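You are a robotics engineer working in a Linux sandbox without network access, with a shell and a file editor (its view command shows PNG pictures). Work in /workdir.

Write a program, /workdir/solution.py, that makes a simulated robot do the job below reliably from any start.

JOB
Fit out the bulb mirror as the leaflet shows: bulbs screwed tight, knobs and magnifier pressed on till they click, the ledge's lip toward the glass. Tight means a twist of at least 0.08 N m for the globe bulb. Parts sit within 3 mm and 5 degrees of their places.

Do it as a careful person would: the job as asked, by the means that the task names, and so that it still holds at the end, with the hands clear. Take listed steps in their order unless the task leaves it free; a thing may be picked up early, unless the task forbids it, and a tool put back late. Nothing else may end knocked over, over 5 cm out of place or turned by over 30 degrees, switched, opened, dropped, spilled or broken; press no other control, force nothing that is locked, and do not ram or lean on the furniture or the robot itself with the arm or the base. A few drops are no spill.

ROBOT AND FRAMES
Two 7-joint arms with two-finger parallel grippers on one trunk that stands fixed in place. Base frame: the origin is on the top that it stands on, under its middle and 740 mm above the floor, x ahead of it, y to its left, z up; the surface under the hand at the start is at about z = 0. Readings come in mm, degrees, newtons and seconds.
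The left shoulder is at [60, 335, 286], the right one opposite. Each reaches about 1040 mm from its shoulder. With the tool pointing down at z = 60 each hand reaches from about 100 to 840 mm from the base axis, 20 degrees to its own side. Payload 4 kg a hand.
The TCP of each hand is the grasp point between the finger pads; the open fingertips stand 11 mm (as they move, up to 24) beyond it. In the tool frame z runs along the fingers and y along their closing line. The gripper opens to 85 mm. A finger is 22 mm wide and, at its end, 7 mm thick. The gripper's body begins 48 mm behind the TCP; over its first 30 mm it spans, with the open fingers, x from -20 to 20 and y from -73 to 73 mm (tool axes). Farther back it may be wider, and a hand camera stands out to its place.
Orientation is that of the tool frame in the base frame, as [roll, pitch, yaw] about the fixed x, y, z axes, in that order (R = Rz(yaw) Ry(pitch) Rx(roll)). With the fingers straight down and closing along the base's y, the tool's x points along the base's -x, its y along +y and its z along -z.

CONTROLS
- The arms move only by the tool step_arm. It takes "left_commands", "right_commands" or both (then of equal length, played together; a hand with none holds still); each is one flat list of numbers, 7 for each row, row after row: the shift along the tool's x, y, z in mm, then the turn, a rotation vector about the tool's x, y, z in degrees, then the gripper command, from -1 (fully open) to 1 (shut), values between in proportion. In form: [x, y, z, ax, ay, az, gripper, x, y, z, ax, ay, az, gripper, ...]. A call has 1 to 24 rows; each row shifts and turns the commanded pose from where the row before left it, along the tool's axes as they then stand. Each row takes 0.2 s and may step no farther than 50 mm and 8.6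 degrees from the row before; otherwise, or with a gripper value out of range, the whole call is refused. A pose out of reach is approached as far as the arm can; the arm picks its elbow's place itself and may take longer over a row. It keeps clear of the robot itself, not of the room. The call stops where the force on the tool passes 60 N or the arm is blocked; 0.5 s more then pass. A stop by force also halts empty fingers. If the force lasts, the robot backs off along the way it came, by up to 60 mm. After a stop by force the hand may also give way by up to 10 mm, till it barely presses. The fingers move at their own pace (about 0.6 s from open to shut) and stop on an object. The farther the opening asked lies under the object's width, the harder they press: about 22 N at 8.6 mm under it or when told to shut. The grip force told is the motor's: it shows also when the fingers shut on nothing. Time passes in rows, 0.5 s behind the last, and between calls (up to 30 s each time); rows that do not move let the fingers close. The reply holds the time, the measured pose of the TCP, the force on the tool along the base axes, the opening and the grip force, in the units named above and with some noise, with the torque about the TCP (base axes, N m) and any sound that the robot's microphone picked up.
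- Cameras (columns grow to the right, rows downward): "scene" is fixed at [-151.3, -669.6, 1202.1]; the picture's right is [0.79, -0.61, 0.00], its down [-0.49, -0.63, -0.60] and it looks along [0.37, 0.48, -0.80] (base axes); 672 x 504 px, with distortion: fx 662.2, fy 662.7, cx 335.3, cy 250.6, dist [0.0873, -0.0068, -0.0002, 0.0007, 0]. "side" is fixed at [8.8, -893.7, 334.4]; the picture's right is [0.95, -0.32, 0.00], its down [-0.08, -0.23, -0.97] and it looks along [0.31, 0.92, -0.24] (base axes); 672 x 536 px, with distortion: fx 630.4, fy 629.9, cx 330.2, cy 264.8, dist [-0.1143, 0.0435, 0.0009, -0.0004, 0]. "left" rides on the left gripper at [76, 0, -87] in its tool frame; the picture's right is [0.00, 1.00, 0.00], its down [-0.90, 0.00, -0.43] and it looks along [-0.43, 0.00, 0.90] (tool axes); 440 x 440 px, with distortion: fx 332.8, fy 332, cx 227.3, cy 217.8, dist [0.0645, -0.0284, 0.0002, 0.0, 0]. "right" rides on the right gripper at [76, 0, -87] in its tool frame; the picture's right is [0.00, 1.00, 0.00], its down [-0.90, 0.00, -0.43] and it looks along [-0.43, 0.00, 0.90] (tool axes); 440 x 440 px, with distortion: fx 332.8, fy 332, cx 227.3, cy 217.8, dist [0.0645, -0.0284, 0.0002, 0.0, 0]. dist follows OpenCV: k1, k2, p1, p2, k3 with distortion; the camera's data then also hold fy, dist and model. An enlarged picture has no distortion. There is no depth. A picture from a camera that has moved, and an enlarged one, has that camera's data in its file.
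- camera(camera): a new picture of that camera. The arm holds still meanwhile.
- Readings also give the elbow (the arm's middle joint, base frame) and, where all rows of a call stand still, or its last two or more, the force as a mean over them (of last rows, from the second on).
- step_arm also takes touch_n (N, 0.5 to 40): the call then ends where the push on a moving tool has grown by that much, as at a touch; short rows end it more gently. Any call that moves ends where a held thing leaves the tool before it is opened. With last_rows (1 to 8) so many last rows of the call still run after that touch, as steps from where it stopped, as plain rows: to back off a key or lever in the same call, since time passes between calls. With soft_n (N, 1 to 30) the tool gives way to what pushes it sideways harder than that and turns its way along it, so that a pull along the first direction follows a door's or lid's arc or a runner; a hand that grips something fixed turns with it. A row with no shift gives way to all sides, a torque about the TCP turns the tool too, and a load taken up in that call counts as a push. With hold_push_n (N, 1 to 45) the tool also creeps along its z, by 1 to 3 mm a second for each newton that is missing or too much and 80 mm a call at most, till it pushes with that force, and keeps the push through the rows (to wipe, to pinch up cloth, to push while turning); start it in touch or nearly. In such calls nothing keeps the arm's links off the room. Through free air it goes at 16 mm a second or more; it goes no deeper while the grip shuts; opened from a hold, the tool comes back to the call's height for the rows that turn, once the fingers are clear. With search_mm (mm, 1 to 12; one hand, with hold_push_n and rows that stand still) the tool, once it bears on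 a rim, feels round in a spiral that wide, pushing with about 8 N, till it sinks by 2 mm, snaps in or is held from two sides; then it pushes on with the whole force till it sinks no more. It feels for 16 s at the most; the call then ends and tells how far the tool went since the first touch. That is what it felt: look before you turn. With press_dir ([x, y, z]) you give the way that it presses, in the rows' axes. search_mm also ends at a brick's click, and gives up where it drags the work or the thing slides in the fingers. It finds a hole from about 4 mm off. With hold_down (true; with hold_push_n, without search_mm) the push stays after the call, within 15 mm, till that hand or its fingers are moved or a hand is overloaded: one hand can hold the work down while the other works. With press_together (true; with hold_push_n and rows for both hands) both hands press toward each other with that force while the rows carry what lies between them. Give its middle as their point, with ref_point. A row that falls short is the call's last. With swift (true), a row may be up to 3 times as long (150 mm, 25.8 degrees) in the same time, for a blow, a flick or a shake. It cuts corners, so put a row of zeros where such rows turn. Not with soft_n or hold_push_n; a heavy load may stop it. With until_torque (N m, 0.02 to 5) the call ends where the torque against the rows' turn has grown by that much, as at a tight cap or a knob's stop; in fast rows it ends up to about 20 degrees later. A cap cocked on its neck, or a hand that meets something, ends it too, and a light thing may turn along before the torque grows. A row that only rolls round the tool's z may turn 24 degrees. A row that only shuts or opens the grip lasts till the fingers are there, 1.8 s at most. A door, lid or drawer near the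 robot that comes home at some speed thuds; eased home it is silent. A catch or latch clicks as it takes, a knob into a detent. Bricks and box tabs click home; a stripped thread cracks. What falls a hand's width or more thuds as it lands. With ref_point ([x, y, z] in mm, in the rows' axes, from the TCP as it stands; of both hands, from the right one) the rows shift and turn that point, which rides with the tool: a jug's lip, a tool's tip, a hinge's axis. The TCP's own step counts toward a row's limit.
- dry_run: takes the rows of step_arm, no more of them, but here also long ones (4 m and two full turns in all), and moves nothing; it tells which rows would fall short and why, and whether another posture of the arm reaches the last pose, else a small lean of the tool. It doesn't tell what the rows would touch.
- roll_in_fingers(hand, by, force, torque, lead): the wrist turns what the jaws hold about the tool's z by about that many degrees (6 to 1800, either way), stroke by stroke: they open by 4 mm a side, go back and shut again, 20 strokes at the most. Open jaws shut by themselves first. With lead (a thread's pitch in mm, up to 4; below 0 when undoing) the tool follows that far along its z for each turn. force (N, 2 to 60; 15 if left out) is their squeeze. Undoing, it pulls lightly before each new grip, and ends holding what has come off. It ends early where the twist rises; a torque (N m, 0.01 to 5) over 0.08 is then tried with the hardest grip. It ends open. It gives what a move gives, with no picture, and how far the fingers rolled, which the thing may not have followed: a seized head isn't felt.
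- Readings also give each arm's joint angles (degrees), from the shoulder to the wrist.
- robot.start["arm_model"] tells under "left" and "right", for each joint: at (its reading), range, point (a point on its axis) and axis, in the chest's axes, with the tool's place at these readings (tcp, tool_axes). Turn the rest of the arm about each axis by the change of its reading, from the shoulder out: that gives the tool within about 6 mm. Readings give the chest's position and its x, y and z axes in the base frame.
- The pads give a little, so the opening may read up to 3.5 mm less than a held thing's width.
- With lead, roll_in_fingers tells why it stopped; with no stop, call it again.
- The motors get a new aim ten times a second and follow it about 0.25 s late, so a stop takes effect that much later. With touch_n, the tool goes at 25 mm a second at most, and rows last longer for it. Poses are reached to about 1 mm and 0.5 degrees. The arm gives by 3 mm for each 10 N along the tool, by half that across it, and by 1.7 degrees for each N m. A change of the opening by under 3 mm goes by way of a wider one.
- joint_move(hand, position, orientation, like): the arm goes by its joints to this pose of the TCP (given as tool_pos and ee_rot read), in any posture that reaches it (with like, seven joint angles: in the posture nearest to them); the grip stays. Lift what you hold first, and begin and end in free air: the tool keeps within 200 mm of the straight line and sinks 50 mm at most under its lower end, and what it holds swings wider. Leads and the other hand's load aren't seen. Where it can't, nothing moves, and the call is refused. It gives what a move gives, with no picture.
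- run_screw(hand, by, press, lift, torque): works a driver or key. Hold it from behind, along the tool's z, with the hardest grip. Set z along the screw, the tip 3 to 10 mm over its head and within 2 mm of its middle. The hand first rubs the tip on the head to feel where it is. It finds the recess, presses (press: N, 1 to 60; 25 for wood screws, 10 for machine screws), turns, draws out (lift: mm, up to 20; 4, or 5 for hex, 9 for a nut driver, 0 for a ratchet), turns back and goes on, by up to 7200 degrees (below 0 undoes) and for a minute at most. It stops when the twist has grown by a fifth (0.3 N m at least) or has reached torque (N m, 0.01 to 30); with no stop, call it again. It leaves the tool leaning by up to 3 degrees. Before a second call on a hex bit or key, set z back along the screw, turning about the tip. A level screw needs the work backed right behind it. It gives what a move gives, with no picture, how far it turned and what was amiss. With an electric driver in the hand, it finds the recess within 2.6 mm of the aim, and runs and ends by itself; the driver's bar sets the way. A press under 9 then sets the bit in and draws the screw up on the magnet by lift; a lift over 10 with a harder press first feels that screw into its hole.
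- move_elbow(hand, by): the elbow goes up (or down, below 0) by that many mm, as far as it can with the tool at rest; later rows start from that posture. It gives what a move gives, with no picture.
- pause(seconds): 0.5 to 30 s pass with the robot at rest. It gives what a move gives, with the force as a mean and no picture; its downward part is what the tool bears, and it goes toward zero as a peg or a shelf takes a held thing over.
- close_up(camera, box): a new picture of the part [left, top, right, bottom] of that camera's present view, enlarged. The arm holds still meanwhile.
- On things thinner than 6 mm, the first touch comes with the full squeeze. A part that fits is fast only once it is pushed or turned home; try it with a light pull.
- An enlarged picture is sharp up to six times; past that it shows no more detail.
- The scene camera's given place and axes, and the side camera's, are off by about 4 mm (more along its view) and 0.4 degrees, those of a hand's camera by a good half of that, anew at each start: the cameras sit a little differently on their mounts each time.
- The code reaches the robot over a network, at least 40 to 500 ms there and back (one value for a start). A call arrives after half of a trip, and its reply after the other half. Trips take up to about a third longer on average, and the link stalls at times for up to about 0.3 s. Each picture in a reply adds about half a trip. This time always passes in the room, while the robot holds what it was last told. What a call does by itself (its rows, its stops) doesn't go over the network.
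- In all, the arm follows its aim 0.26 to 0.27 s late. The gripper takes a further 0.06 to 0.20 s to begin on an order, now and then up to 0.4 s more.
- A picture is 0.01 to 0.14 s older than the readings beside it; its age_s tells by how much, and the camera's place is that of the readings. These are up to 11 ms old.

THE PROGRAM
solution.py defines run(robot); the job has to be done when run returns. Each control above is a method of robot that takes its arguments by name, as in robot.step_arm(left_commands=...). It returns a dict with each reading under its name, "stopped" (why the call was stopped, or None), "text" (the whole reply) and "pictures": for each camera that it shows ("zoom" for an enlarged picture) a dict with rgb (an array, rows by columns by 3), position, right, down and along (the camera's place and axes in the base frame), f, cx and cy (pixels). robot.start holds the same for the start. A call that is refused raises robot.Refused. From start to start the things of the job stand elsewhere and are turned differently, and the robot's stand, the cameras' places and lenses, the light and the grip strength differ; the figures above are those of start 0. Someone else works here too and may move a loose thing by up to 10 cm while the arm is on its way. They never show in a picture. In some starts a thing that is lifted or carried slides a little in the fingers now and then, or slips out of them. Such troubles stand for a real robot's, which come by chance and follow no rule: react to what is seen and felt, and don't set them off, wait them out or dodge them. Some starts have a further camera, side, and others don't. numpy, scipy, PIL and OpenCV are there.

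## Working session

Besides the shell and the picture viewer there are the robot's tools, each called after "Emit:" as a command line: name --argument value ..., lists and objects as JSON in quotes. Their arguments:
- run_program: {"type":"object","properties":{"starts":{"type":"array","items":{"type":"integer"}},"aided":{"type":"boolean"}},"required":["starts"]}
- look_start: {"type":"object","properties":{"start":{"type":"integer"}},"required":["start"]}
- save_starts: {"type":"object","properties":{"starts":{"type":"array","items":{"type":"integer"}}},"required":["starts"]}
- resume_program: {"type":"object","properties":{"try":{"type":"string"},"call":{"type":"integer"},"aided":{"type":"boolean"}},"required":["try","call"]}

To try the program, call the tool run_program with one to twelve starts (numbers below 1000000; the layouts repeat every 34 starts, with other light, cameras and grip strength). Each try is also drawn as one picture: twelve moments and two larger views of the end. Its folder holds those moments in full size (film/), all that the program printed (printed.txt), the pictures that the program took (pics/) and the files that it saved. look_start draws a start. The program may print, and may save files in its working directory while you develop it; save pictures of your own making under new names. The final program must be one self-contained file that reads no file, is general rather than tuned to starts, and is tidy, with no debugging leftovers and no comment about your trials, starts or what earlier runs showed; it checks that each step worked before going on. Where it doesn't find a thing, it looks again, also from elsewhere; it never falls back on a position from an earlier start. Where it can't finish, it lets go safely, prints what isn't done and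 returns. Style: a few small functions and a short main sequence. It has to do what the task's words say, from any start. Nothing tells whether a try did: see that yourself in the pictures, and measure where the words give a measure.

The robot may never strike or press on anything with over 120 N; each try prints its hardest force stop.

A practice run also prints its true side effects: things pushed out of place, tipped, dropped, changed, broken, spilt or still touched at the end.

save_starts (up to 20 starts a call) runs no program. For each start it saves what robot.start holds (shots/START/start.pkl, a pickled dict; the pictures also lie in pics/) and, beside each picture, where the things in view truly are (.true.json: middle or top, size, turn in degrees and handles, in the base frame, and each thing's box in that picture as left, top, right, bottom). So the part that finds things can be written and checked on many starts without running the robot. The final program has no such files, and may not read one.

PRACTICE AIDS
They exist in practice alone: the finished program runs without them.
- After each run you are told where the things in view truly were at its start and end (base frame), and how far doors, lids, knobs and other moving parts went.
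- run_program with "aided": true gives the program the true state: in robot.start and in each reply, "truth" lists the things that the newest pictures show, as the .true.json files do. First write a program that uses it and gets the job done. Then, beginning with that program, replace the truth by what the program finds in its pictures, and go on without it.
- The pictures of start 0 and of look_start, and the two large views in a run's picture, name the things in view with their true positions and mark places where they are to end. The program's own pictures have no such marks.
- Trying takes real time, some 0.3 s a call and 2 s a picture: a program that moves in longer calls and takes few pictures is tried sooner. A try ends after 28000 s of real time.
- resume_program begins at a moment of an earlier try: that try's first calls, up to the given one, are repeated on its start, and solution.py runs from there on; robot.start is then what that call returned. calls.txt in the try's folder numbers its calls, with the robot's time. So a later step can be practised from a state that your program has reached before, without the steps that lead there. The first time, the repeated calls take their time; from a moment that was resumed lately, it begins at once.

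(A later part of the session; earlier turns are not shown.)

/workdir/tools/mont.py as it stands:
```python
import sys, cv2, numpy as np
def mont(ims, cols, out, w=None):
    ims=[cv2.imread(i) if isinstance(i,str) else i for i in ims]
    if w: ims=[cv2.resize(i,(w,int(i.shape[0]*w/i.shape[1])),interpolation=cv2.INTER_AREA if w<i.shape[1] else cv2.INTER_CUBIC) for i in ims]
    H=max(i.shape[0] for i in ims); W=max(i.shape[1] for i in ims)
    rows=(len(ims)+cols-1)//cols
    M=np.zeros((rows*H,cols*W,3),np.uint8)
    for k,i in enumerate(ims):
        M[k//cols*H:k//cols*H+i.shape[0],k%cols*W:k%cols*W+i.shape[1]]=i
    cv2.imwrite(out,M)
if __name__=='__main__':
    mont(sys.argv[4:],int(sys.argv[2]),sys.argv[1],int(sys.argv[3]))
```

```bash
cd /workdir; cat src/35_finding.py src/40_arms.py
```

```text
# ---------------------------------------------------------------- finding things

CELL = 2.0
CORNER = np.array([-200.0, -760.0])
GROUND = CORNER + CELL * np.moveaxis(np.indices((520, 760)), 0, -1)
SEARCHED = (abs(GROUND[..., 1]) < 640) & (GROUND[..., 0] > 0) & (GROUND[..., 0] < 740)


def cells(points):
    """The ground cells under the points."""
    index = np.rint((points[..., :2] - CORNER) / CELL).astype(int)
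    return tuple(np.clip(index[..., k], 0, GROUND.shape[k] - 1) for k in (0, 1))


def views_of(views, point, count=5):
    """The nearest views that show the point."""
    showing = [view for view in views if view.sees(view.pixels(point[None])[0])[0]]
    return sorted(showing, key=lambda view: norm(view.camera[:3, 3] - point))[:count]


def distinct(rated, apart):
    """Of rated poses, the best ones first, without those that lie near a better one."""
    kept = []
    for _, where in sorted(rated, key=lambda pair: -pair[0]):
        if all(norm(where[:2, 3] - other[:2, 3]) > apart for other in kept):
            kept.append(where)
    return kept


def mosaic(views, tint, z, area):
    """For each ground cell of the area, the share of the views that show the tint there at that height."""
    points, tinted, seen = np.insert(GROUND[area], 2, z, axis=1), 0, 0
    for view in views:
        pixels = view.pixels(points)[0]
        sees = view.sees(pixels)
        tinted, seen = tinted + sees * (sample(view.tints[tint], pixels)[:, 0] > 50), seen + sees
    share = np.zeros(area.shape, np.float32)
    share[area] = tinted / np.maximum(seen, 2)
    return share


def rectangles(views, tint, size, z, area, count):
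    """The poses at that height at which a rectangle of that size best covers a tinted patch."""
    share, inner = mosaic(views, tint, z, area), (np.array(size)[::-1] / CELL).astype(int) | 1
    left, top, columns, rows = cv2.boundingRect((share > 0.3).astype(np.uint8))
    side, found = int(np.hypot(columns, rows)) + 30, []
    for yaw in np.arange(0, 180, np.degrees(16 / norm(size))):
        matrix = cv2.getRotationMatrix2D((0, 0), -yaw, 1)
        matrix[:, 2] = side / 2 - matrix[:, :2] @ [left + columns / 2, top + rows / 2]
        turned = cv2.warpAffine(share, matrix, (side, side))
        inside, around = (cv2.boxFilter(turned, -1, inner + rim, normalize=False, borderType=0) for rim in (0, 8))
        merit = (2 * inside - around) / inner.prod()
        for _ in range(count):
            _, best, _, at = cv2.minMaxLoc(merit)
            cv2.circle(merit, at, int(inner.min()), 0, -1)
            column, row = cv2.invertAffineTransform(matrix) @ np.r_[at, 1]
            found.append((best, shift(*CORNER + CELL * np.array([row, column]), z) @ turn(z=yaw)))
    return distinct([(merit, where) for merit, where in found if merit > 0.15], min(size) / 2)[:count]


def round_spots(views, radius, heights, area, count):
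    """The places where the views show a round outline of that radius; each edge pixel votes for its middle."""
    coarse, area = GROUND[::2, ::2], area[::2, ::2]
    votes, seen = np.zeros((2, len(heights), *area.shape))
    for view in views:
        grain = view.grain()
        thin = (cv2.Canny(view.tints["any"].astype(np.uint8), 10, 20) > 0) & (abs(grain) > 0.1)
        pixels, across = np.argwhere(thin)[:, ::-1], np.sqrt(grain[thin])
        rays, eye = view.rays(pixels), view.camera[:3, 3]
        normals = radius * unit(np.cross(rays, view.rays(pixels + np.c_[-across.imag, across.real])))
        for k, z in enumerate(heights):
            for start in (eye + normals, eye - normals):
                length = (z - start[:, 2]) / np.minimum(rays[:, 2], -0.1)
                rows, columns = cells(start + length[:, None] * rays + CELL / 2)
                np.add.at(votes[k], (rows // 2, columns // 2), abs(across) * length / view.f)
            seen[k][area] += view.sees(view.pixels(np.insert(coarse[area], 2, z, axis=1))[0])
    merit = ndimage.gaussian_filter(votes, (0, 0.7, 0.7)) - ndimage.gaussian_filter(votes, (0, 2, 2))
    merit *= (seen > 1) / (seen + 1)
    peaks = np.argwhere((merit == ndimage.maximum_filter(merit, 5)) & (merit > merit.max() / 8))
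    return distinct([(merit[k, i, j], shift(*coarse[i, j], heights[k])) for k, i, j in peaks], radius / 2)[:count]


def lineness(view, points, tangents, blur):
    """How well edges of the view run through the points along the tangents, from -1 to 1."""
    grain = view.grain()
    pixels, depth = view.pixels(points)
    grain = cv2.GaussianBlur(np.dstack([grain.real, grain.imag]), (0, 0), blur * view.f / depth.mean())
    along = unit(view.pixels(points + tangents)[0] - pixels) @ [1, 1j]
    return -((sample(grain, pixels, 0) @ [1, 1j]) * along.conj() ** 2).real


def best_fit(views, shape, guesses, **options):
    """Of several guesses at one thing: the best agreement that fitting reaches, and that pose."""
    fits = [fit(views_of(views, guess[:3, 3]), shape, guess, **options)[::-1] for guess in guesses]
    return max(fits, key=lambda pair: pair[0], default=(0, None))


def find_large(views, shape, guesses):
    agreeing, where = best_fit(views, shape, guesses, sigma=(15, 15, 2, 0.5, 0.5, 4), spans=(14, 10, 7, 5, 3, 2, 1.5))
    if agreeing < 0.35:
        raise Trouble(f"the {shape.name} is not to be seen")
    return Thing(shape, where)


def find_frame(views):
    spots = rectangles(views, "pink", (320, 260), 39, SEARCHED, 1)
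    return find_large(views, FRAME, [spot @ turn(z=yaw) @ shift(y=5) for spot in spots for yaw in (0, 180)])


def find_facing(views, shape, xs, z):
    """Finds the board or the leaflet, which face the robot, by their straight edges."""
    places = box(np.arange(*xs, 6), np.arange(-300, 300, 6), [z])
    sides = np.array([mark[ends] for mark in shape.marks if len(mark) == 4
                      for ends in ([0, 1], [0, 2], [1, 3], [2, 3])])
    points, tangents = np.linspace(sides[:, 0], sides[:, 1], 8, axis=1), unit(np.diff(sides, axis=1))
    merit = sum(lineness(view, places[:, None, None] + points, tangents, 4) for view in views)
    merit = np.sqrt(np.maximum(merit.mean(axis=2), 0)).sum(axis=1)
    return find_large(views, shape, distinct([(merit[k], shift(*places[k])) for k in np.argsort(-merit)[:60]], 15)[:4])


def stem_axis(views, centre):
    """The axis of a bulb with its globe there, for which both flanks of the stem lie on edges."""
    axes = directions(2000)
    axes = axes[centre[2] - 48 * axes[:, 2] > -3]
    heights = np.arange(-18, -49, -3)
    radii = np.interp(-heights, [-z for _, z in STEM], [r for r, _ in STEM])[:, None]
    merit = 0
    for view in views:
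        ray = unit(centre - view.camera[:3, 3])
        middle, aside = heights[:, None] * axes[:, None], radii * unit(np.cross(axes, ray))[:, None]
        flanks = lineness(view, centre + middle + np.array([aside, -aside]), axes[:, None], 1.2)
        shown = norm(np.cross(middle + aside, ray)) > GLOBE + 2
        merit = merit + (shown * (flanks.min(axis=0) + 0.2 * flanks.max(axis=0) - 0.15)).sum(axis=1)
    return axes[merit.argmax()]


def find_bulbs(views, area):
    globe, rated = Shape("globe", BULB.pieces[:1], tint="any"), []
    for spot in round_spots(views, GLOBE, np.arange(18, 92, 6), area, 18 if area is SEARCHED else 4):
        agreeing, where = best_fit(views, globe, [spot], sigma=(5, 5, 8, 0.1, 0.1, 0.1))
        if agreeing > 0.3:
            axes = [stem_axis(views_of(views, where[:3, 3], 9), where[:3, 3])] + [Z] * int(where[2, 3] > 47)
            guesses = [shift(*where[:3, 3]) @ tipped(Z, axis) for axis in axes]
            rated.append(best_fit(views, BULB, guesses, sigma=(1, 1, 1, 3, 3, 3), spans=(2.5, 1.5, 1)))
    return rated


def find_magnifiers(views, area):
    return [best_fit(views, MAGNIFIER, [raised(spot, -drop) @ turn(x=flip) for drop, flip in ((9, 0), (3, 0), (4, 180))],
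                     sigma=(4, 4, 4, 6, 6, 6))
            for spot in round_spots(views, 25.5, np.arange(12, 66, 6), area, 6 if area is SEARCHED else 2)]


def find_gold(views, area, shape, rests):
    """Finds gold parts; each way to rest is told by the size from above, the middle's height and the attitudes."""
    return [best_fit(views, shape, [spot @ turn(z=yaw) @ attitude for attitude in attitudes for yaw in (0, 180)],
                     sigma=(5, 5, 5, 8, 8, 8))
            for (size, height, attitudes), floor in product(rests, (5, 40))
            for spot in rectangles(views, "gold", size, floor + height, area, 4 if area is SEARCHED else 2)]


def find_knobs(views, area):
    return find_gold(views, area, KNOB, [((26, 26), 10, [turn()]), ((26, 20), 14, [turn(x=90)])])


def find_ledges(views, area):
    return find_gold(views, area, LEDGE, [((70, 46), 4, [turn(x=90), turn(x=-102)]),
                                          ((70, 14), 23, [turn(), turn(x=180)])])


FINDERS = {LEDGE: find_ledges, KNOB: find_knobs, MAGNIFIER: find_magnifiers, BULB: find_bulbs}


# ---------------------------------------------------------------- arms

UPPER_ARM, FOREARM, WRIST = 421, 314, 310
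DOWN = turn(x=180)
LEVEL = 180  # with the TCP this high, the hand and its load pass over all parts


class Link:
    """Calls the robot's controls, keeps the newest readings and notes a click."""

    def __init__(self, robot):
        self.robot, self.readings, self.clicked = robot, dict(robot.start), False

    def call(self, control, **arguments):
        try:
            reply = getattr(self.robot, control)(**arguments)
        except self.robot.Refused as refusal:
            raise Trouble(f"{control} was refused: {refusal}") from None
        self.readings.update(reply)
        self.clicked |= any(line.startswith("heard") and "snap" in line for line in reply["text"].splitlines())
        return reply


def straight(waypoints, step=42):
    """The poses, a row apart, on straight lines from the first waypoint through the others."""
    poses = []
    for start, end in zip(waypoints, waypoints[1:]):
        six = difference(start, end)
        count = int(max(norm(six[:3]) / step, norm(six[3:]) / 7.5)) + 1
        poses += [start @ nudge(six * k / count) for k in range(1, count + 1)]
    return poses


class Arm:
    """An arm with its gripper and camera. Its load is the held part, with a pose in the tool's axes."""

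    def __init__(self, link, side):
        self.link, self.side, self.sign = link, side, 1 if side == "left" else -1
        self.shoulder = np.array([60, 335 * self.sign, 286])
        self.opening, self.load, self.mount = 85, None, np.zeros(6)
        self.lens = link.readings["pictures"][side]
        self.eye = inv(self.pose) @ camera_of(self.lens)

    def reading(self, name):
        return self.link.readings[f"{self.side}_{name}"]

    @property
    def pose(self):
        return pose(self.reading("tool_pos"), Rotation.from_euler("xyz", self.reading("ee_rot"), True).as_matrix())

    @property
    def width(self):
        return self.reading("width")

    def pieces(self):
        held = self.load.pieces() if self.load else []
        return [apply(self.pose, piece) for piece in finger_pieces(self.width) + BODY + held]

    def stance(self, tool):
        """A pose as the TCP's height, the wrist's radius and bearing from the shoulder, the twist, and the lean."""
        x, y, _ = tool[:3, 3] - WRIST * tool[:3, 2] - self.shoulder
        wrist, heading = complex(x, y), complex(tool[0, 0] - tool[1, 1], tool[1, 0] + tool[0, 1])
        lean = complex(*tool[:2, 2]) * abs(wrist) / wrist
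        return np.r_[tool[2, 3], abs(wrist), np.angle([wrist, wrist / heading], True), lean.real, lean.imag, tool[2, 2]]

    def pose_at(self, height, radius, bearing, twist, *lean):
        axes = (turn(z=bearing) @ tipped(-Z, np.array(lean)) @ DOWN @ turn(z=twist))[:3, :3]
        x, y, _ = self.shoulder + apply(turn(z=bearing), radius * X) + WRIST * axes[:, 2]
        return pose((x, y, height), axes)

    def posture(self, tool):
        """Roughly the bearing, the upper arm's pitch, the elbow's and wrist's bend and the twist, with the elbow up."""
        height, radius, bearing, twist, outward, _, upward = self.stance(tool)
        rise = height - WRIST * upward - self.shoulder[2]
        cosine = (radius ** 2 + rise ** 2 - UPPER_ARM ** 2 - FOREARM ** 2) / (2 * UPPER_ARM * FOREARM)
        elbow = np.arccos(min(max(cosine, -1), 1))
        pitch = np.arctan2(radius, rise) - np.angle(UPPER_ARM + FOREARM * np.exp(1j * elbow))
        wrist = np.arccos(0.9999 * (outward * np.sin(pitch + elbow) + upward * np.cos(pitch + elbow)))
        return bearing, *np.degrees([pitch, elbow, wrist]), twist

    def strain(self, tool):
        """How near the pose takes the joints to their ends: 0 at ease, infinite if too near."""
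        bearing, _, elbow, wrist, twist = self.posture(tool)
        shares = np.abs([bearing / 150, (elbow - 83) / 59, wrist / 106])
        return 0.3 * (shares ** 4).sum() + 0.3 * (twist / 135) ** 8 if shares.max() < 1 else np.inf

    def rows(self, poses):
        rows = [np.r_[difference(start, end), 1 - 2 * self.opening / 85] for start, end in zip([self.pose] + poses, poses)]
        return {f"{self.side}_commands": np.round(rows, 4).ravel().tolist()}

    def reaches(self, waypoints):
        return "every row is in reach" in self.link.call("dry_run", **self.rows(waypoints))["text"]

    def move(self, *waypoints, step=42, **options):
        """Goes through the waypoints, and returns why it was stopped, if it was."""
        poses, stopped = straight([self.pose, *waypoints], step), None
        while poses and not stopped:
            stopped, poses = self.link.call("step_arm", **self.rows(poses[:24]), **options)["stopped"], poses[24:]
        if self.load and self.width < 5:
            name, self.load = self.load.shape.name, None
            raise Trouble(f"the {name} slipped from the {self.side} hand")
        return stopped

    def go(self, *waypoints, **options):
        stopped = self.move(*waypoints, **options)
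        if stopped or norm(difference(self.pose, waypoints[-1])) > 12:
            raise Trouble(f"the {self.side} hand did not arrive: {stopped or 'out of reach'}")

    def settle(self, goal, within=0.6):
        """Goes to a pose nearby, and corrects till the hand is that close sideways."""
        self.go(goal, step=15)
        for _ in range(8):
            if norm(self.pose[:2, 3] - goal[:2, 3]) < within and abs(self.pose[2, 3] - goal[2, 3]) < 1.2:
                break
            self.go(self.pose @ nudge(0.7 * difference(self.pose, goal)))

    def push(self, force, rows=6, **options):
        """Presses straight down with that force."""
        self.move(*[self.pose] * rows, hold_push_n=force, press_dir=(-self.pose[2, :3]).tolist(), **options)

    def open(self, opening):
        self.opening, self.load = opening, None
        self.move(self.pose)

    def grasp(self, part, width):
        self.open(0)
        if abs(self.width + 1 - width) > 3.5:
            self.open(opening_for(width))
            raise Trouble(f"the {self.side} hand missed the {part.shape.name}")
        self.load = Thing(part.shape, inv(self.pose) @ part.pose)

    def straighten(self, goal):
        """Goes by the joints to a pose with the fingers down, so that the elbow is up and the wrist untwisted."""
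        bearing, pitch, elbow, _, twist = self.posture(goal)
        self.link.call("joint_move", hand=self.side, position=goal[:3, 3].tolist(),
                       orientation=Rotation.from_matrix(goal[:3, :3]).as_euler("xyz", True).tolist(),
                       like=[-self.sign * bearing, pitch, 0, elbow, 0, 180 - pitch - elbow, self.sign * twist])

    def look(self, point=None, radius=None):
        """A view of the hand's camera, enlarged to that radius around the point if one is given."""
        middle = half = len(self.lens["rgb"]) / 2
        if point is not None:
            x, y, depth = apply(inv(self.pose @ self.eye), point)
            scale, size = self.lens["f"] / depth, 2 * half
            half = np.clip(scale * radius, size / 12, half)
            middle = np.clip([self.lens["cx"] + scale * x, self.lens["cy"] + scale * y], half, size - half)
        window = np.r_[np.full(2, middle) - half, np.full(2, middle) + half].astype(int).tolist()
        return View(self.link.call("close_up", camera=self.side, box=window)["pictures"]["zoom"], self)
```

```bash
cd /workdir; cat src/50_planning.py src/60_work.py
```

```text
# ---------------------------------------------------------------- planning

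# A site: where a part's origin ends up in the frame's axes, and how far above that it is let go and first touches.
Site = namedtuple("Site", "name shape seat rest entry")
SITES = ([Site("the ledge", LEDGE, shift(*SLOT, 7.5), 0, 15.5)]
         + [Site(f"the {side} knob", KNOB, shift(*pin, 12), 3, 10) for side, pin in zip(("left", "right"), KNOB_PINS)]
         + [Site("the magnifier", MAGNIFIER, shift(*MAGNIFIER_PIN, 11), 3, 10)]
         + [Site(f"bulb {k + 1}", BULB, shift(*socket, 35.5), 8.5, 20) for k, socket in enumerate(SOCKETS)])

Option = namedtuple("Option", "cost arm grip")

# A way to bring a part: the options that pick it and that place it, and its pose where it changes hands.
Way = namedtuple("Way", "pick take meeting")


class Relief:
    """The height of things over each ground cell, and the same with the things widened by several margins."""

    MARGINS, PENALTIES = (2, 6, 10, 18), (np.inf, 2.0, 0.8, 0.3)

    def __init__(self, pieces):
        self.heights = np.zeros(GROUND.shape[:2], np.float32)
        for piece in pieces:
            patch = tuple(slice(index.min(), index.max() + 1) for index in cells(piece))
            planes = ConvexHull(piece).equations
            upward = planes[:, 2] + 1e-7
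            bounds = -(GROUND[patch] @ planes[:, :2].T + planes[:, 3]) / upward
            top, bottom = bounds[..., upward > 0].min(axis=2), bounds[..., upward < 0].max(axis=2)
            self.heights[patch] = np.maximum(self.heights[patch], top * (top > bottom))
        discs = [norm(np.indices((margin + 1,) * 2).T * CELL - margin) < margin + 1 for margin in self.MARGINS]
        self.widened = np.dstack([cv2.dilate(self.heights, disc.astype(np.uint8)) + 1 for disc in discs])

    def lifts(self, points):
        """For each margin, how far the points would have to rise to be clear."""
        return (self.widened[cells(points)] - points[:, 2:]).max(axis=0)

    def crowding(self, points):
        return sum(penalty for penalty, lift in zip(self.PENALTIES, self.lifts(points)) if lift > 0.01)


def lean_of(tool):
    return np.degrees(np.arccos(-0.999999 * tool[2, 2]))


def effort(arm, tool, relief, points):
    """How awkward it is for the hand, made of these points, to come down to that pose; infinite if it can't."""
    cost = arm.strain(tool) + arm.strain(raised(tool, max(LEVEL - tool[2, 3], 0)))
    if cost == np.inf:
        return cost
    across = max(-arm.sign * tool[1, 3], 0)
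    return cost + across / 300 + lean_of(tool) / 30 + (lean_of(tool) / 40) ** 2 + relief.crowding(apply(tool, points))


def cheapest(options):
    """The options that are possible, the cheapest first; each begins with its cost."""
    return sorted((option for option in options if option[0] < np.inf), key=lambda option: option[0])


def ways_to_pick(arms, part, relief):
    """Grips on a resting part, each lifted as far as it takes to keep the fingers off what is under them."""
    for grip in GRIPS[part.shape]:
        tool, points = part.pose @ grip.pose, skin(grip.width, opening_for(grip.width))
        if lean_of(tool) < 56 and abs(tool[2, 1]) < 0.45:
            lift = max(relief.lifts(apply(tool, points))[0], 0)
            if lift < 7.5:
                tool, extra = raised(tool, lift), 0.2 * lift + 4 * abs(tool[2, 1])
                lifted = Grip(inv(part.pose) @ tool, grip.width)
                yield from (Option(extra + effort(arm, tool, relief, points), arm, lifted) for arm in arms)


def ways_to_place(arm, grip, shape, where, relief):
    """The poses of the tool, with their costs, that put a part with that grip there; round parts may be turned."""
    if lean_of(grip.pose) > 81 or shape is LEDGE and grip.width > 20:
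        return []
    tools = [where @ turn(z=yaw) @ grip.pose for yaw in ([0] if shape is LEDGE else range(0, 360, 15))]
    points = skin(grip.width, opening_for(grip.width))
    return cheapest((effort(arm, tool, relief, points), tool) for tool in tools)


def with_placing(options, shape, where, relief, count=60):
    """The first options again, with the cost of placing the part added."""
    return cheapest(option._replace(cost=option.cost + cost) for option in options[:count]
                    for cost, _ in ways_to_place(option.arm, option.grip, shape, where, relief)[:1])


def hands_apart(giving, taking):
    """Whether the second grip can come in along its fingers and close while the first one holds and lets go."""
    points = skin(taking.width, opening_for(taking.width))
    points = np.vstack([apply(inv(giving.pose) @ taking.pose @ shift(z=-back), points) for back in (0, 15, 40)])
    pieces = finger_pieces(giving.width) + finger_pieces(opening_for(giving.width)) + BODY
    return all((np.c_[points, np.ones(len(points))] @ ConvexHull(piece).equations.T).max(axis=1).min() > 2
               for piece in pieces)


def meetings(giving, taking):
    """Poses of a part in mid-air, with their costs, at which both hands come down on it like a V."""
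    first, second = giving.grip.pose[:3, 2], taking.grip.pose[:3, 2]
    up, across = -unit(first + second + 1e-3 * giving.grip.pose[:3, 0]), unit(first - second) * taking.arm.sign
    upright = pose(axes=np.array([np.cross(across, up), across, up]))
    for x, yaw, pitch in product((330, 390), range(-60, 61, 20), (0, -25, 25)):
        where = shift(x, 0, 200) @ turn(z=yaw) @ turn(y=pitch) @ upright
        yield sum(hand.arm.strain(where @ hand.grip.pose @ shift(z=-back))
                  for hand, back in product((giving, taking), (0, 130))) + abs(pitch) / 100 + abs(yaw) / 300, where


def ways_to_hand_over(arms, picks, shape, where, relief):
    """Yields ways in which one hand picks the part and the other takes it over, the easiest first."""
    takes = [Option(0, arm, grip) for arm, grip in product(arms, GRIPS[shape]) if lean_of(grip.pose) < 21]
    takes = with_placing(takes, shape, where, relief, len(takes))
    pairs = cheapest((pick.cost + take.cost + abs(angle(pick.grip.pose[:3, 2], take.grip.pose[:3, 2]) - 90) / 20, pick, take)
                     for pick, take in product(picks[:20], takes) if pick.arm is not take.arm)
    for _, pick, take in pairs[:150]:
        if hands_apart(pick.grip, take.grip):
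            yield from (Way(pick, take, meeting) for _, meeting in cheapest(meetings(pick, take))[:1])


def ways_to_look(arm, point, relief):
    """Poses of the tool, with their costs, from which its camera sees the point at a slant."""
    sight = apply(turn(y=-20), Z)
    for azimuth, lean, distance in product(range(0, 360, 15), (15, 0, -12), (270, 340)):
        tool = shift(*point) @ turn(z=azimuth) @ turn(y=lean) @ DOWN @ shift(*-distance * sight - arm.eye[:3, 3])
        ray = np.linspace(point, apply(tool, arm.eye[:3, 3]), 40)[4:]
        cost = 2 * arm.strain(tool) + (15 - lean) / 25 + distance / 300 + min(relief.crowding(ray), 1.5)
        yield cost + 4 * relief.crowding(apply(raised(tool, -20), skin(85))), tool


def routes(arm, goal, relief):
    """Waypoints to the goal, with their costs: up to a level, round the shoulder, and down."""
    points = np.vstack([skin(round(arm.width))] + (arm.load.pieces() if arm.load else []))
    for level, bulge in product((LEVEL, 260, 340), (0, 0.5, 1)):
        start, end = arm.stance(arm.pose), arm.stance(goal)
        start[0], end[0] = max(start[0], level), max(end[0], level)
        start[3] += 360 * round((arm.sign * arm.reading("joint angles")[6] - start[3]) / 360)
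        stances = np.linspace(start, end, 9)
        stances[:, 1] += bulge * np.sin(np.linspace(0, np.pi, 9)) * (380 - stances[:, 1])
        waypoints = [arm.pose_at(*stance) for stance in stances]
        costs = [min(arm.strain(tool), 3) + relief.crowding(apply(raised(tool, -15), points))
                 for tool in straight(waypoints, 25)]
        yield np.mean(costs) + level / 1000 + bulge / 10, waypoints + [goal]


def ways_to_screw(arm, where, relief):
    """Poses for the start of a stroke, with their costs and how far the hand is free to turn from there."""
    tools = [where @ shift(z=11.5) @ DOWN @ turn(z=yaw) for yaw in range(0, 360, 10)]
    costs = np.array([effort(arm, tool, relief, skin(40, 58)) for tool in tools])
    for start, steps in product(range(36), (9, 6, 4, 2)):
        yield np.take(costs, range(start, start + steps + 1), mode="wrap").max() + 6 / steps, arm, tools[start], 10 * steps


# ---------------------------------------------------------------- the work place

COUNTS = {shape: sum(site.shape is shape for site in SITES) for shape in FINDERS}


class Cell:
    """The two arms, and what is known of the things before them."""

    def __init__(self, robot):
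        self.link = Link(robot)
        self.arms = [Arm(self.link, side) for side in ("left", "right")]
        self.frame, self.fixtures, self.loose, self.done = None, [], [], []

    def other(self, arm):
        return self.arms[arm is self.arms[0]]

    def nearest(self, point):
        return min(self.arms, key=lambda arm: norm(arm.shoulder - point))

    def seat(self, site, height=0):
        return self.frame.pose @ site.seat @ shift(z=height)

    def parts(self):
        return [Thing(site.shape, self.seat(site)) for site in self.done] + self.loose

    def relief(self, without=None, extra=()):
        things = [thing for thing in self.fixtures + self.parts() if thing is not without]
        return Relief(TRUNK.pieces + [piece for thing in things for piece in thing.pieces()] + list(extra))


def home_of(arm):
    return shift(290, 530 * arm.sign, 300) @ turn(z=35 * arm.sign) @ DOWN


def try_travel(cell, arm, goal, *beyond):
    """Takes the hand over everything to the goal, if there is a way and it can go on to the poses beyond."""
    relief = cell.relief(extra=cell.other(arm).pieces())
    for _, waypoints in cheapest(routes(arm, goal, relief))[:3]:
        if arm.reaches(waypoints + list(beyond)):
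            arm.go(*waypoints)
            return True
    return False


def park(cell, arm):
    home = home_of(arm)
    if norm(difference(arm.pose, home)) > 20 and not try_travel(cell, arm, home):
        arm.go(raised(arm.pose, max(330 - arm.pose[2, 3], 0)))
        arm.straighten(home)
    if abs(arm.reading("joint angles")[2]) > 20:
        arm.straighten(home)


def travel(cell, arm, goal, *beyond):
    """Like try_travel, with the other hand put out of the way first."""
    park(cell, cell.other(arm))
    return try_travel(cell, arm, goal, *beyond)


def hover(cell, options, height):
    """Of options that end with an arm and a tool pose, hovers over the first that can be reached, and returns it."""
    for option in options[:12]:
        arm, tool = option[-2:]
        if travel(cell, arm, raised(tool, height), tool):
            return option
    raise Trouble("no hand can get there")


def look_around(cell, arm, point, radius, count=2):
    """Slanting views of the point from different sides, each enlarged to that radius."""
    options, views = cheapest(ways_to_look(arm, point, cell.relief())), []
    arm.open(85)
    for _ in range(count):
        _, _, tool = hover(cell, [(cost, arm, tool) for cost, tool in options], 0)
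        views.append(arm.look(point, radius))
        options = cheapest((cost + 4 * max(0, 1 - angle(other[:2, 0], tool[:2, 0]) / 100), other) for cost, other in options)
    return views


def find_fixtures(cell, views):
    cell.frame = find_frame(views)
    cell.fixtures = [cell.frame, find_facing(views, BOARD, (220, 480), 6), find_facing(views, LEAFLET, (420, 680), 0)]


def find_parts(cell, views):
    """Lists the parts that are still loose, taking the clearest finds that rest on something and overlap no other."""
    cell.loose = []
    heights = cell.relief().heights
    finds = [(-agreeing, Thing(shape, where)) for shape, finder in FINDERS.items()
             for agreeing, where in finder(views, SEARCHED) if agreeing > 0.4]
    for _, find in cheapest(finds):
        floor, lowest = heights[cells(find.centre)], np.vstack(find.pieces())[:, 2].min()
        rests = floor - 3 < find.centre[2] and -6 < lowest < 56
        alone = all(norm(part.centre[:2] - find.centre[:2]) > 24 for part in cell.parts())
        if rests and alone and sum(part.shape is find.shape for part in cell.parts()) < COUNTS[find.shape]:
            cell.loose.append(find)


def survey(cell, offset):
    """Looks over the whole table with both hands and finds everything afresh."""
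    views = []
    for arm in cell.arms:
        arm.open(85)
        for x, y in ((230, 360), (450, 360), (450, 200), (230, 200), (230, 40), (450, 40)):
            if travel(cell, arm, shift(x + offset[0], y * arm.sign + offset[1], 400) @ turn(z=-90 * arm.sign) @ DOWN):
                views.append(arm.look())
    find_fixtures(cell, views)
    for arm in cell.arms[::-1]:
        views += look_around(cell, arm, cell.frame.centre, 400, 3)
    calibrate(views, cell.frame)
    find_fixtures(cell, views)
    find_parts(cell, views)


def inspect(cell, part):
    """Measures a loose part from close by."""
    views = look_around(cell, cell.nearest(part.centre), part.centre, 65)
    finds = FINDERS[part.shape](views, norm(GROUND - part.centre[:2]) < 60)
    finds = cheapest((-agreeing, where) for agreeing, where in finds
                     if agreeing > 0.4 and norm(where[:3, 3] - part.centre) < 25)
    if not finds:
        raise Trouble(f"the {part.shape.name} is no longer where it was")
    part.pose = finds[0][1]


def refit_frame(cell, views, hidden=()):
    for view in views:
        view.hide([piece for part in cell.parts() for piece in part.pieces()] + list(hidden))
    where, agreeing = fit(views, FRAME, cell.frame.pose, sigma=(4, 4, 0.5, 0.15, 0.15, 1.5))
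    if agreeing < 0.4:
        raise Trouble("the frame is no longer where it was")
    cell.frame.pose = where


def refit_load(arm):
    """Measures how the held part sits between the pads."""
    tool = arm.pose
    held = tool @ arm.load.pose
    where, agreeing = fit([arm.look(held[:3, 3], 50)], arm.load.shape, held,
                          sigma=(3, 0.3, 3, 0.7, 6, 0.7), axes=tool[:3, :3])
    if agreeing < 0.25:
        raise Trouble(f"the {arm.load.shape.name} has shifted in the fingers")
    arm.load.pose = inv(tool) @ where
```

```bash
cd /workdir; cat src/70_skills.py dev/trace.py dev/off.py
```

```text
# ---------------------------------------------------------------- the steps of the job

LEAD, TIGHT = 2.8, 0.2  # the bulbs' thread in mm a turn, and their twist in N m


def plan(cell, part, site):
    """The ways to bring the part to the site: with one hand, else from hand to hand, else by another spot first."""
    where, relief = cell.seat(site, site.rest), cell.relief(without=part)
    picks = cheapest(ways_to_pick(cell.arms, part, relief))
    return ([Way(pick, pick, None) for pick in with_placing(picks, part.shape, where, relief)]
            or list(islice(ways_to_hand_over(cell.arms, picks, part.shape, where, relief), 8))
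            or [Way(pick, None, None) for pick in picks])


def pick_up(cell, part, ways):
    """Picks the part up in the first way that is in reach, and returns that way."""
    way, arm, tool = hover(cell, [(way, way.pick.arm, part.pose @ way.pick.grip.pose) for way in ways], 70)
    if agreement([arm.look(part.centre, 65)], part.shape, part.pose) < 0.25:
        raise Trouble(f"the {part.shape.name} is no longer where it was")
    width = way.pick.grip.width
    arm.open(opening_for(width))
    arm.go(raised(tool, 40))
    arm.go(raised(tool, 3), step=5, touch_n=4)
    arm.settle(tool, 1)
    arm.grasp(part, width)
    arm.load.pose[1, 3] = inv(way.pick.grip.pose)[1, 3]
    cell.loose.remove(part)
    arm.go(raised(arm.pose, 60), step=15)
    return way


def set_down(cell, arm):
    """Puts the held part, leaning as it is now, on a free spot of the work board."""
    relief, held, options = cell.relief(), arm.pose @ arm.load.pose, []
    points = np.vstack([skin(round(arm.width), 85), *arm.load.pieces()])
    for spot in apply(cell.fixtures[1].pose, box((-90, -20, 50), range(-400, 401, 50), [0])):
        room = relief.crowding(spot + lathe((0, 2), (25, 2), (50, 2), sides=12))
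        for yaw in range(0, 360, 45):
            tool = shift(*spot) @ turn(z=yaw) @ shift(*-held[:3, 3]) @ arm.pose
            tool = raised(tool, relief.lifts(apply(tool, points))[0])
            options.append((room + effort(arm, tool, relief, points), arm, tool))
    _, _, tool = hover(cell, cheapest(options), 30)
    arm.move(raised(tool, -12), step=3, touch_n=2)
    cell.loose.append(Thing(arm.load.shape, arm.pose @ arm.load.pose))
    arm.open(opening_for(arm.width))
    arm.go(raised(arm.pose, 50), step=15)


def hand_over(cell, giver, take, meeting):
    """Passes the held part to the other hand."""
    taker = take.arm
    refit_load(giver)
    taker.open(opening_for(take.grip.width))
    grasping = meeting @ take.grip.pose
    if not (travel(cell, giver, meeting @ inv(giver.load.pose))
            and try_travel(cell, taker, grasping @ shift(z=-130), grasping)):
        raise Trouble("the hands can't meet")
    refit_load(giver)
    part = Thing(giver.load.shape, giver.pose @ giver.load.pose)
    grasping = part.pose @ take.grip.pose
    taker.go(grasping @ shift(z=-45))
    taker.go(grasping @ shift(z=-2), step=5, touch_n=5)
    taker.settle(grasping, 1)
    taker.grasp(part, take.grip.width)
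    taker.load.pose[1, 3] = inv(take.grip.pose)[1, 3]
    giver.open(opening_for(giver.width))
    giver.go(giver.pose @ shift(z=-130), step=25)


def aim(cell, arm, site, planned):
    """Looks at the frame and the held part, and returns the tool's pose at which the part is home."""
    refit_load(arm)
    refit_frame(cell, [arm.look()], [apply(arm.pose, piece) for piece in arm.load.pieces()])
    seat = cell.seat(site)
    if site.shape is not LEDGE:
        held = planned @ arm.load.pose
        seat = pose(seat[:3, 3], (tipped(held[:3, 2], seat[:3, 2]) @ held)[:3, :3])
    return seat @ inv(arm.load.pose)


def insert(arm, site, goal):
    """Lowers the held part into its place, feeling for it if need be; tells whether it went in."""
    def height():
        return arm.pose[2, 3] - goal[2, 3]

    arm.settle(raised(goal, site.entry + 3), 0.5)
    arm.move(raised(goal, site.rest - 3), step=3, touch_n=4)
    if height() > site.entry - 3:
        arm.push(9, search_mm=4)
    if height() < site.entry - 3:
        arm.push(10)
    return height() < site.rest + 3


def place(cell, arm, site):
    """Puts the held part into its site, and lets go only once it is in."""
    width = round(arm.width)
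    for _ in range(4):
        grip = Grip(inv(arm.load.pose), width)
        ways = ways_to_place(arm, grip, site.shape, cell.seat(site, site.rest), cell.relief())
        _, planned = hover(cell, [(arm, tool) for _, tool in ways], site.entry - site.rest + 35)
        if insert(arm, site, aim(cell, arm, site, planned)):
            arm.open(opening_for(width))
            arm.go(raised(arm.pose, 50), step=15)
            return
        arm.go(raised(arm.pose, 30), step=10)
    raise Trouble(f"{site.name} does not go in")


def bring(cell, site):
    """Takes the easiest loose part of the right kind to the site."""
    parts = [part for part in cell.loose if part.shape is site.shape]
    for part in sorted(parts, key=lambda part: angle(part.pose[:3, 2], Z) // 20):
        inspect(cell, part)
        ways = plan(cell, part, site)
        if ways:
            pick, take, meeting = pick_up(cell, part, ways)
            if take is None:
                set_down(cell, pick.arm)
                raise Trouble(f"the {site.shape.name} had to be moved to get a grip on it")
            if take is not pick:
                hand_over(cell, pick.arm, take, meeting)
            return place(cell, take.arm, site)
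    raise Trouble(f"no {site.shape.name} is to be seen that a hand can take")


def press(cell, site):
    """Presses a knob or the magnifier home with the shut fingers."""
    top, relief = cell.seat(site, site.shape.corners[:, 2].max()), cell.relief()
    tools = [top @ turn(z=yaw) @ DOWN @ shift(z=-fingertip(0)) for yaw in range(0, 360, 15)]
    _, arm, tool = hover(cell, cheapest((effort(arm, tool, relief, skin(0)), arm, tool)
                                        for arm, tool in product(cell.arms, tools)), 45)
    arm.open(0)
    arm.settle(raised(tool, site.entry), 1)
    arm.move(raised(tool, -3), step=3, touch_n=4)
    for force in (30, 45):
        if not cell.link.clicked:
            arm.push(force, 10)
    arm.go(raised(arm.pose, 40), step=15)


def screw(cell, site):
    """Turns a bulb that stands in its socket, stroke by stroke, till it is tight."""
    relief = cell.relief()
    ways = cheapest(way for arm in cell.arms for way in ways_to_screw(arm, cell.seat(site), relief))
    sweep, arm, tool = hover(cell, [(sweep, arm, tool) for _, arm, tool, sweep in ways], 60)
    arm.open(58)
    arm.go(tool, step=5, touch_n=5)
    for _ in range(1600 // sweep):
        arm.settle(tool, 1)
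        reply = cell.link.call("roll_in_fingers", hand=arm.side, by=sweep, torque=TIGHT, lead=LEAD)
        if reply["stopped"]:
            break
    arm.go(raised(arm.pose, 50), step=15)
    if "rose to the torque" not in (reply["stopped"] or ""):
        raise Trouble(f"{site.name} did not get tight: {reply['stopped']}")


def check(cell, site):
    """Looks whether the part sits in its place."""
    part = Thing(site.shape, cell.seat(site))
    cell.loose.append(part)
    views = look_around(cell, cell.nearest(part.centre), part.centre, 110)
    sigma = (4, 4, 6) + (0.5 if site.shape is BULB else 3,) * 3
    part.pose, agreeing = fit(views, site.shape, part.pose, sigma)
    refit_frame(cell, views)
    cell.loose.remove(part)
    off = difference(cell.seat(site), part.pose)
    if agreeing < 0.3 or norm(off[:3]) > 2.5 or norm(off[3:5]) > 5:
        raise Trouble(f"{site.name} does not sit right")


def stands_in(cell, part, site):
    off = difference(cell.seat(site), part.pose)
    return (part.shape is site.shape and norm(off[:2]) < 4 and off[2] < site.rest + 4
            and norm(off[3:] if site.shape is LEDGE else off[3:5]) < 20)


def fit_out(cell, site):
    """Does one step of the leaflet."""
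    cell.link.clicked = False
    others = [part for part in cell.loose if not stands_in(cell, part, site)]
    if len(others) == len(cell.loose):
        bring(cell, site)
    else:
        cell.loose = others
    if site.shape is BULB:
        screw(cell, site)
    elif site.shape is not LEDGE and not cell.link.clicked:
        press(cell, site)
    check(cell, site)
    cell.done.append(site)


def clear_hands(cell):
    """Puts down what the hands hold and takes them away."""
    for arm in sorted(cell.arms, key=lambda arm: arm.load is not None):
        try:
            arm.move(raised(arm.pose, max(LEVEL - arm.pose[2, 3], 0)), step=15)
            if arm.load:
                set_down(cell, arm)
            park(cell, arm)
        except Trouble as trouble:
            print(f"While clearing the hands: {trouble}.")


def run(robot):
    cell = Cell(robot)
    for arm in cell.arms:
        arm.go(shift(-80, 60 * arm.sign, 90) @ arm.pose)
        arm.straighten(home_of(arm))
    for attempt in range(12):
        try:
            survey(cell, 30 * directions(12)[attempt, :2] * bool(attempt))
            for site in SITES[len(cell.done):]:
                fit_out(cell, site)
            break
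        except Trouble as trouble:
            print(f"Looking again, as {trouble}.")
        finally:
            clear_hands(cell)
    left = [site.name for site in SITES[len(cell.done):]]
    print(f"Not done: {', '.join(left)}." if left else "The mirror is fitted out.")


# ======== dev tracing (not part of the final program)
import sys, time, json, traceback, pickle
np.set_printoptions(precision=1, suppress=True, linewidth=200)
_LOG = []
def _p(*a):
    _LOG[0].write(' '.join(str(x) for x in a) + '\n'); _LOG[0].flush()
_S = dict(n=0, t=0, truth=[], link=None, depth=0)
def _v(a, d=1): return '[' + ','.join(f'{x:.{d}f}' for x in np.ravel(a)) + ']'
def _T(T): return f'{_v(T[:3,3])}z{_v(T[:3,2],2)}'
_call = Link.call
def _traced_call(self, control, **k):
    _S['n'] += 1; _S['link'] = self
    try: r = _call(self, control, **k)
    except Trouble as e:
        _p('   !', control, e); raise
    _S['t'] = self.readings['time']
    if r.get('truth') is not None and control == 'close_up': _S['truth'] = r['truth']
    side = k.get('hand') or k.get('camera') or ('left' if 'left_commands' in k else 'right')
    R = self.readings
    extra = [l[:150] for l in r['text'].split('\n') if not l.startswith(('left_', 'right_', 'chest', 'time')) and 'joints allow' not in l and l]
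    if control == 'dry_run':
        if 'every row is in reach' not in r['text']: _p(f"    #{_S['n']} dry {side[0]} NO", r['text'][:260].replace('\n', ' '))
        return r
    opts = {a: b for a, b in k.items() if a in ('touch_n', 'hold_push_n', 'search_mm', 'by', 'soft_n')}
    if control == 'close_up': extra = ''
    rows = len(k.get(side + '_commands', [])) // 7
    _p(f"    #{_S['n']} {R['time']:.1f} {side[0]} {control[:5]}{rows or ''} {opts or ''} p={R[side+'_tool_pos']} r={R[side+'_ee_rot']} F={R[side+'_wrist_force']} w={R[side+'_width']} J={_v(R[side+'_joint angles'],0)} {extra or ''}".replace(', ', ','))
    return r
Link.call = _traced_call
def _truth(name, near):
    ts = [t for t in _S['truth'] if t['name'].endswith(name) and 'centre' in t]
    if not ts: return 'no truth'
    t = min(ts, key=lambda t: norm(np.array(t['centre']) - near))
    return f"true {t['centre']} yaw {t['yaw']} T{t['tilt']} err {_v(near - np.array(t['centre']))}"
_MID = {'bulb': (0, 0, -16), 'ledge': (0, 4.5, 0), 'frame': (0, -5, -11)}
def _thing(shape, T):
    return f"{shape.name} {_T(T)} T{angle(T[:3,2],Z):.1f} " + _truth(shape.name, apply(T, _MID.get(shape.name, (0, 0, 0))))
def _wrap(name, after=None, before=None):
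    f = globals()[name]
    def g(*a, **k):
        t = time.process_time()
        _p(f"> {name} t={_S['t']:.0f} #{_S['n']}", before(*a) if before else '')
        try: r = f(*a, **k)
        except Trouble as e:
            _p(f"< {name} TROUBLE {e}"); raise
        if after: _p(f"< {name} cpu {time.process_time()-t:.1f}", after(r, *a))
        return r
    globals()[name] = g
_fit = fit
def fit(views, shape, guess, *a, **k):
    where, ag = _fit(views, shape, guess, *a, **k)
    if sys._getframe(1).f_code.co_name not in ('<listcomp>', 'best_fit'):
        _p(f"  fit[{sys._getframe(1).f_code.co_name}] ag={ag:.2f} d={_v(difference(guess, where))}", _thing(shape, where))
        _S.setdefault('fits', []).append(dict(n=_S['n'], by=sys._getframe(1).f_code.co_name, shape=shape.name, guess=guess, where=where, views=[(v.n, v.tool, v.arm.mount, v.arm.side, v.width) for v in views]))
    return where, ag
_init = View.__init__
def _vinit(self, picture, arm):
    _init(self, picture, arm); self.n = _S['n']; self.width = arm.width
    _S.setdefault('views', {})[self.n] = dict(tool=self.tool, side=arm.side, width=arm.width, mount=arm.mount, truth=_S['truth'])
View.__init__ = _vinit
_wrap('survey', lambda r, cell, o: '\n'.join([''] + [f"  mount {a.side} {_v(a.mount,2)}" for a in cell.arms] + [f"  {t.shape.name} {_T(t.pose)} yaw {np.degrees(np.arctan2(t.pose[1,0],t.pose[0,0])):.1f}" for t in cell.fixtures + cell.loose]))
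_wrap('fit_out', lambda r, *a: 'DONE ' + a[1].name, lambda cell, site: site.name)
_wrap('inspect', lambda r, cell, part: _thing(part.shape, part.pose), lambda cell, part: _T(part.pose))
_wrap('plan', lambda r, cell, part, site: [f"{w.pick.arm.side[0]} {w.pick.cost:.1f} lean{lean_of(part.pose@w.pick.grip.pose):.0f} rel{lean_of(w.pick.grip.pose):.0f} {'direct' if w.take is w.pick else 'move' if w.take is None else 'hand'}" for w in r[:2]])
_wrap('insert', lambda r, arm, site, goal: f"in={r} off={_v(arm.pose[:3,3]-goal[:3,3])}", lambda arm, site, goal: _T(goal))
_wrap('check', lambda r, cell, site: '')
for _n in ('pick_up', 'hand_over', 'place', 'press', 'screw', 'set_down', 'clear_hands'): _wrap(_n)
_agreement = agreement
def agreement(views, shape, where):
    ag = _agreement(views, shape, where)
    if sys._getframe(1).f_code.co_name not in ('fit',): _p(f"  agreement[{sys._getframe(1).f_code.co_name}] {ag:.2f}", _thing(shape, where))
    return ag
_print = print
def print(*a):
    _p('PRINT', *a); _print(f"[{_S['t']:.0f}]", *a)
_run = run
def run(robot):
    _LOG.append(open('log.txt', 'w'))
    try: _run(robot)
    except Exception:
        _p(traceback.format_exc()); _print(traceback.format_exc()[-600:])
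    pickle.dump({k: _S.get(k) for k in ('fits', 'views')}, open('trace.pkl', 'wb'))
"""offline harness: loads src/ and run pictures"""
import sys,glob,json,os,time
sys.path.insert(0,'/workdir/tools')
from grid import load
from mont import mont
from lay import truth
_src=''.join(open(f).read() for f in sorted(glob.glob('/workdir/src/*.py')))
open('/tmp/sol_all.py','w').write(_src)
exec(compile(_src,'/tmp/sol_all.py','exec'))
np.set_printoptions(precision=2,suppress=True,linewidth=170)
_a=np.array([-0.4316,0,0.9021]); _CAM=pose((76,0,-87),np.c_[Y,np.cross(_a,Y),_a])
class FakeArm:
    def __init__(s,side): s.side=side; s.mount=np.zeros(6); s.width=85; s.pose=np.eye(4)
def mkview(f,arm,width=85,tool=None):
    p=load(f); g=pose(p['position'],np.c_[p['right'],p['down'],p['along']])
    arm.pose=g@inv(_CAM) if tool is None else tool; arm.width=width
    v=View(p,arm); v.file=f; return v
def run8(s):
    d=f'/workdir/runs/008_start{s}'; meta=json.load(open(d+'/meta.json')); arms={k:FakeArm(k) for k in('left','right')}; V=[]
    for f,m in zip(sorted(glob.glob(d+'/pics/*zoom.png')),meta):
        v=mkview(f,arms[m['side']],85,pose(m['p'],np.array(m['R']))); v.tag=m['tag']; V.append(v)
    return V,arms
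def draw(view,items,s=2,span=None):
    im=cv2.resize(view.tints['any'][...,::-1].astype(np.uint8),None,fx=s,fy=s,interpolation=cv2.INTER_CUBIC)
    cs,_=cv2.findContours(cv2.resize(view.free.astype(np.uint8),None,fx=s,fy=s,interpolation=cv2.INTER_NEAREST),cv2.RETR_LIST,cv2.CHAIN_APPROX_SIMPLE); cv2.drawContours(im,cs,-1,(255,255,0),1)
    for shape,T in items:
        M=inv(view.camera)@T
        P,t,_,c,_=edges(view,shape,M,span or 1)
        for u in view.pixels(P,M)[0]: cv2.circle(im,tuple(np.round((u+.5)*s-.5).astype(int)),1 if s>1 else 0,(0,200,0),-1)
        if span:
            for u in t[c>.5]: cv2.circle(im,tuple(np.round((u+.5)*s-.5).astype(int)),0,(0,0,255),-1)
    return im
def tr(s,name): return [t for t in truth(s%34) if t['name'].endswith(name)]
def true_frame(s):
    t=tr(s,'frame')[0]; return shift(*t['centre'][:2],40)@turn(z=t['yaw'])@shift(y=5)
def crop(view,items,P,half=60,size=220,span=None):
    px,d=view.pixels(np.array([P],float)); h=half*view.f/d[0]; s=4
    im=draw(view,items,s,span); c=(px[0]+.5)*s
    k=size/(2*h*s); M=np.array([[k,0,size/2-k*c[0]],[0,k,size/2-k*c[1]]])
    return cv2.warpAffine(im,M,(size,size),flags=cv2.INTER_AREA)
def show(T): return f"{T[:3,3].round(0)}t{angle(T[:3,2],Z):.0f}"
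```

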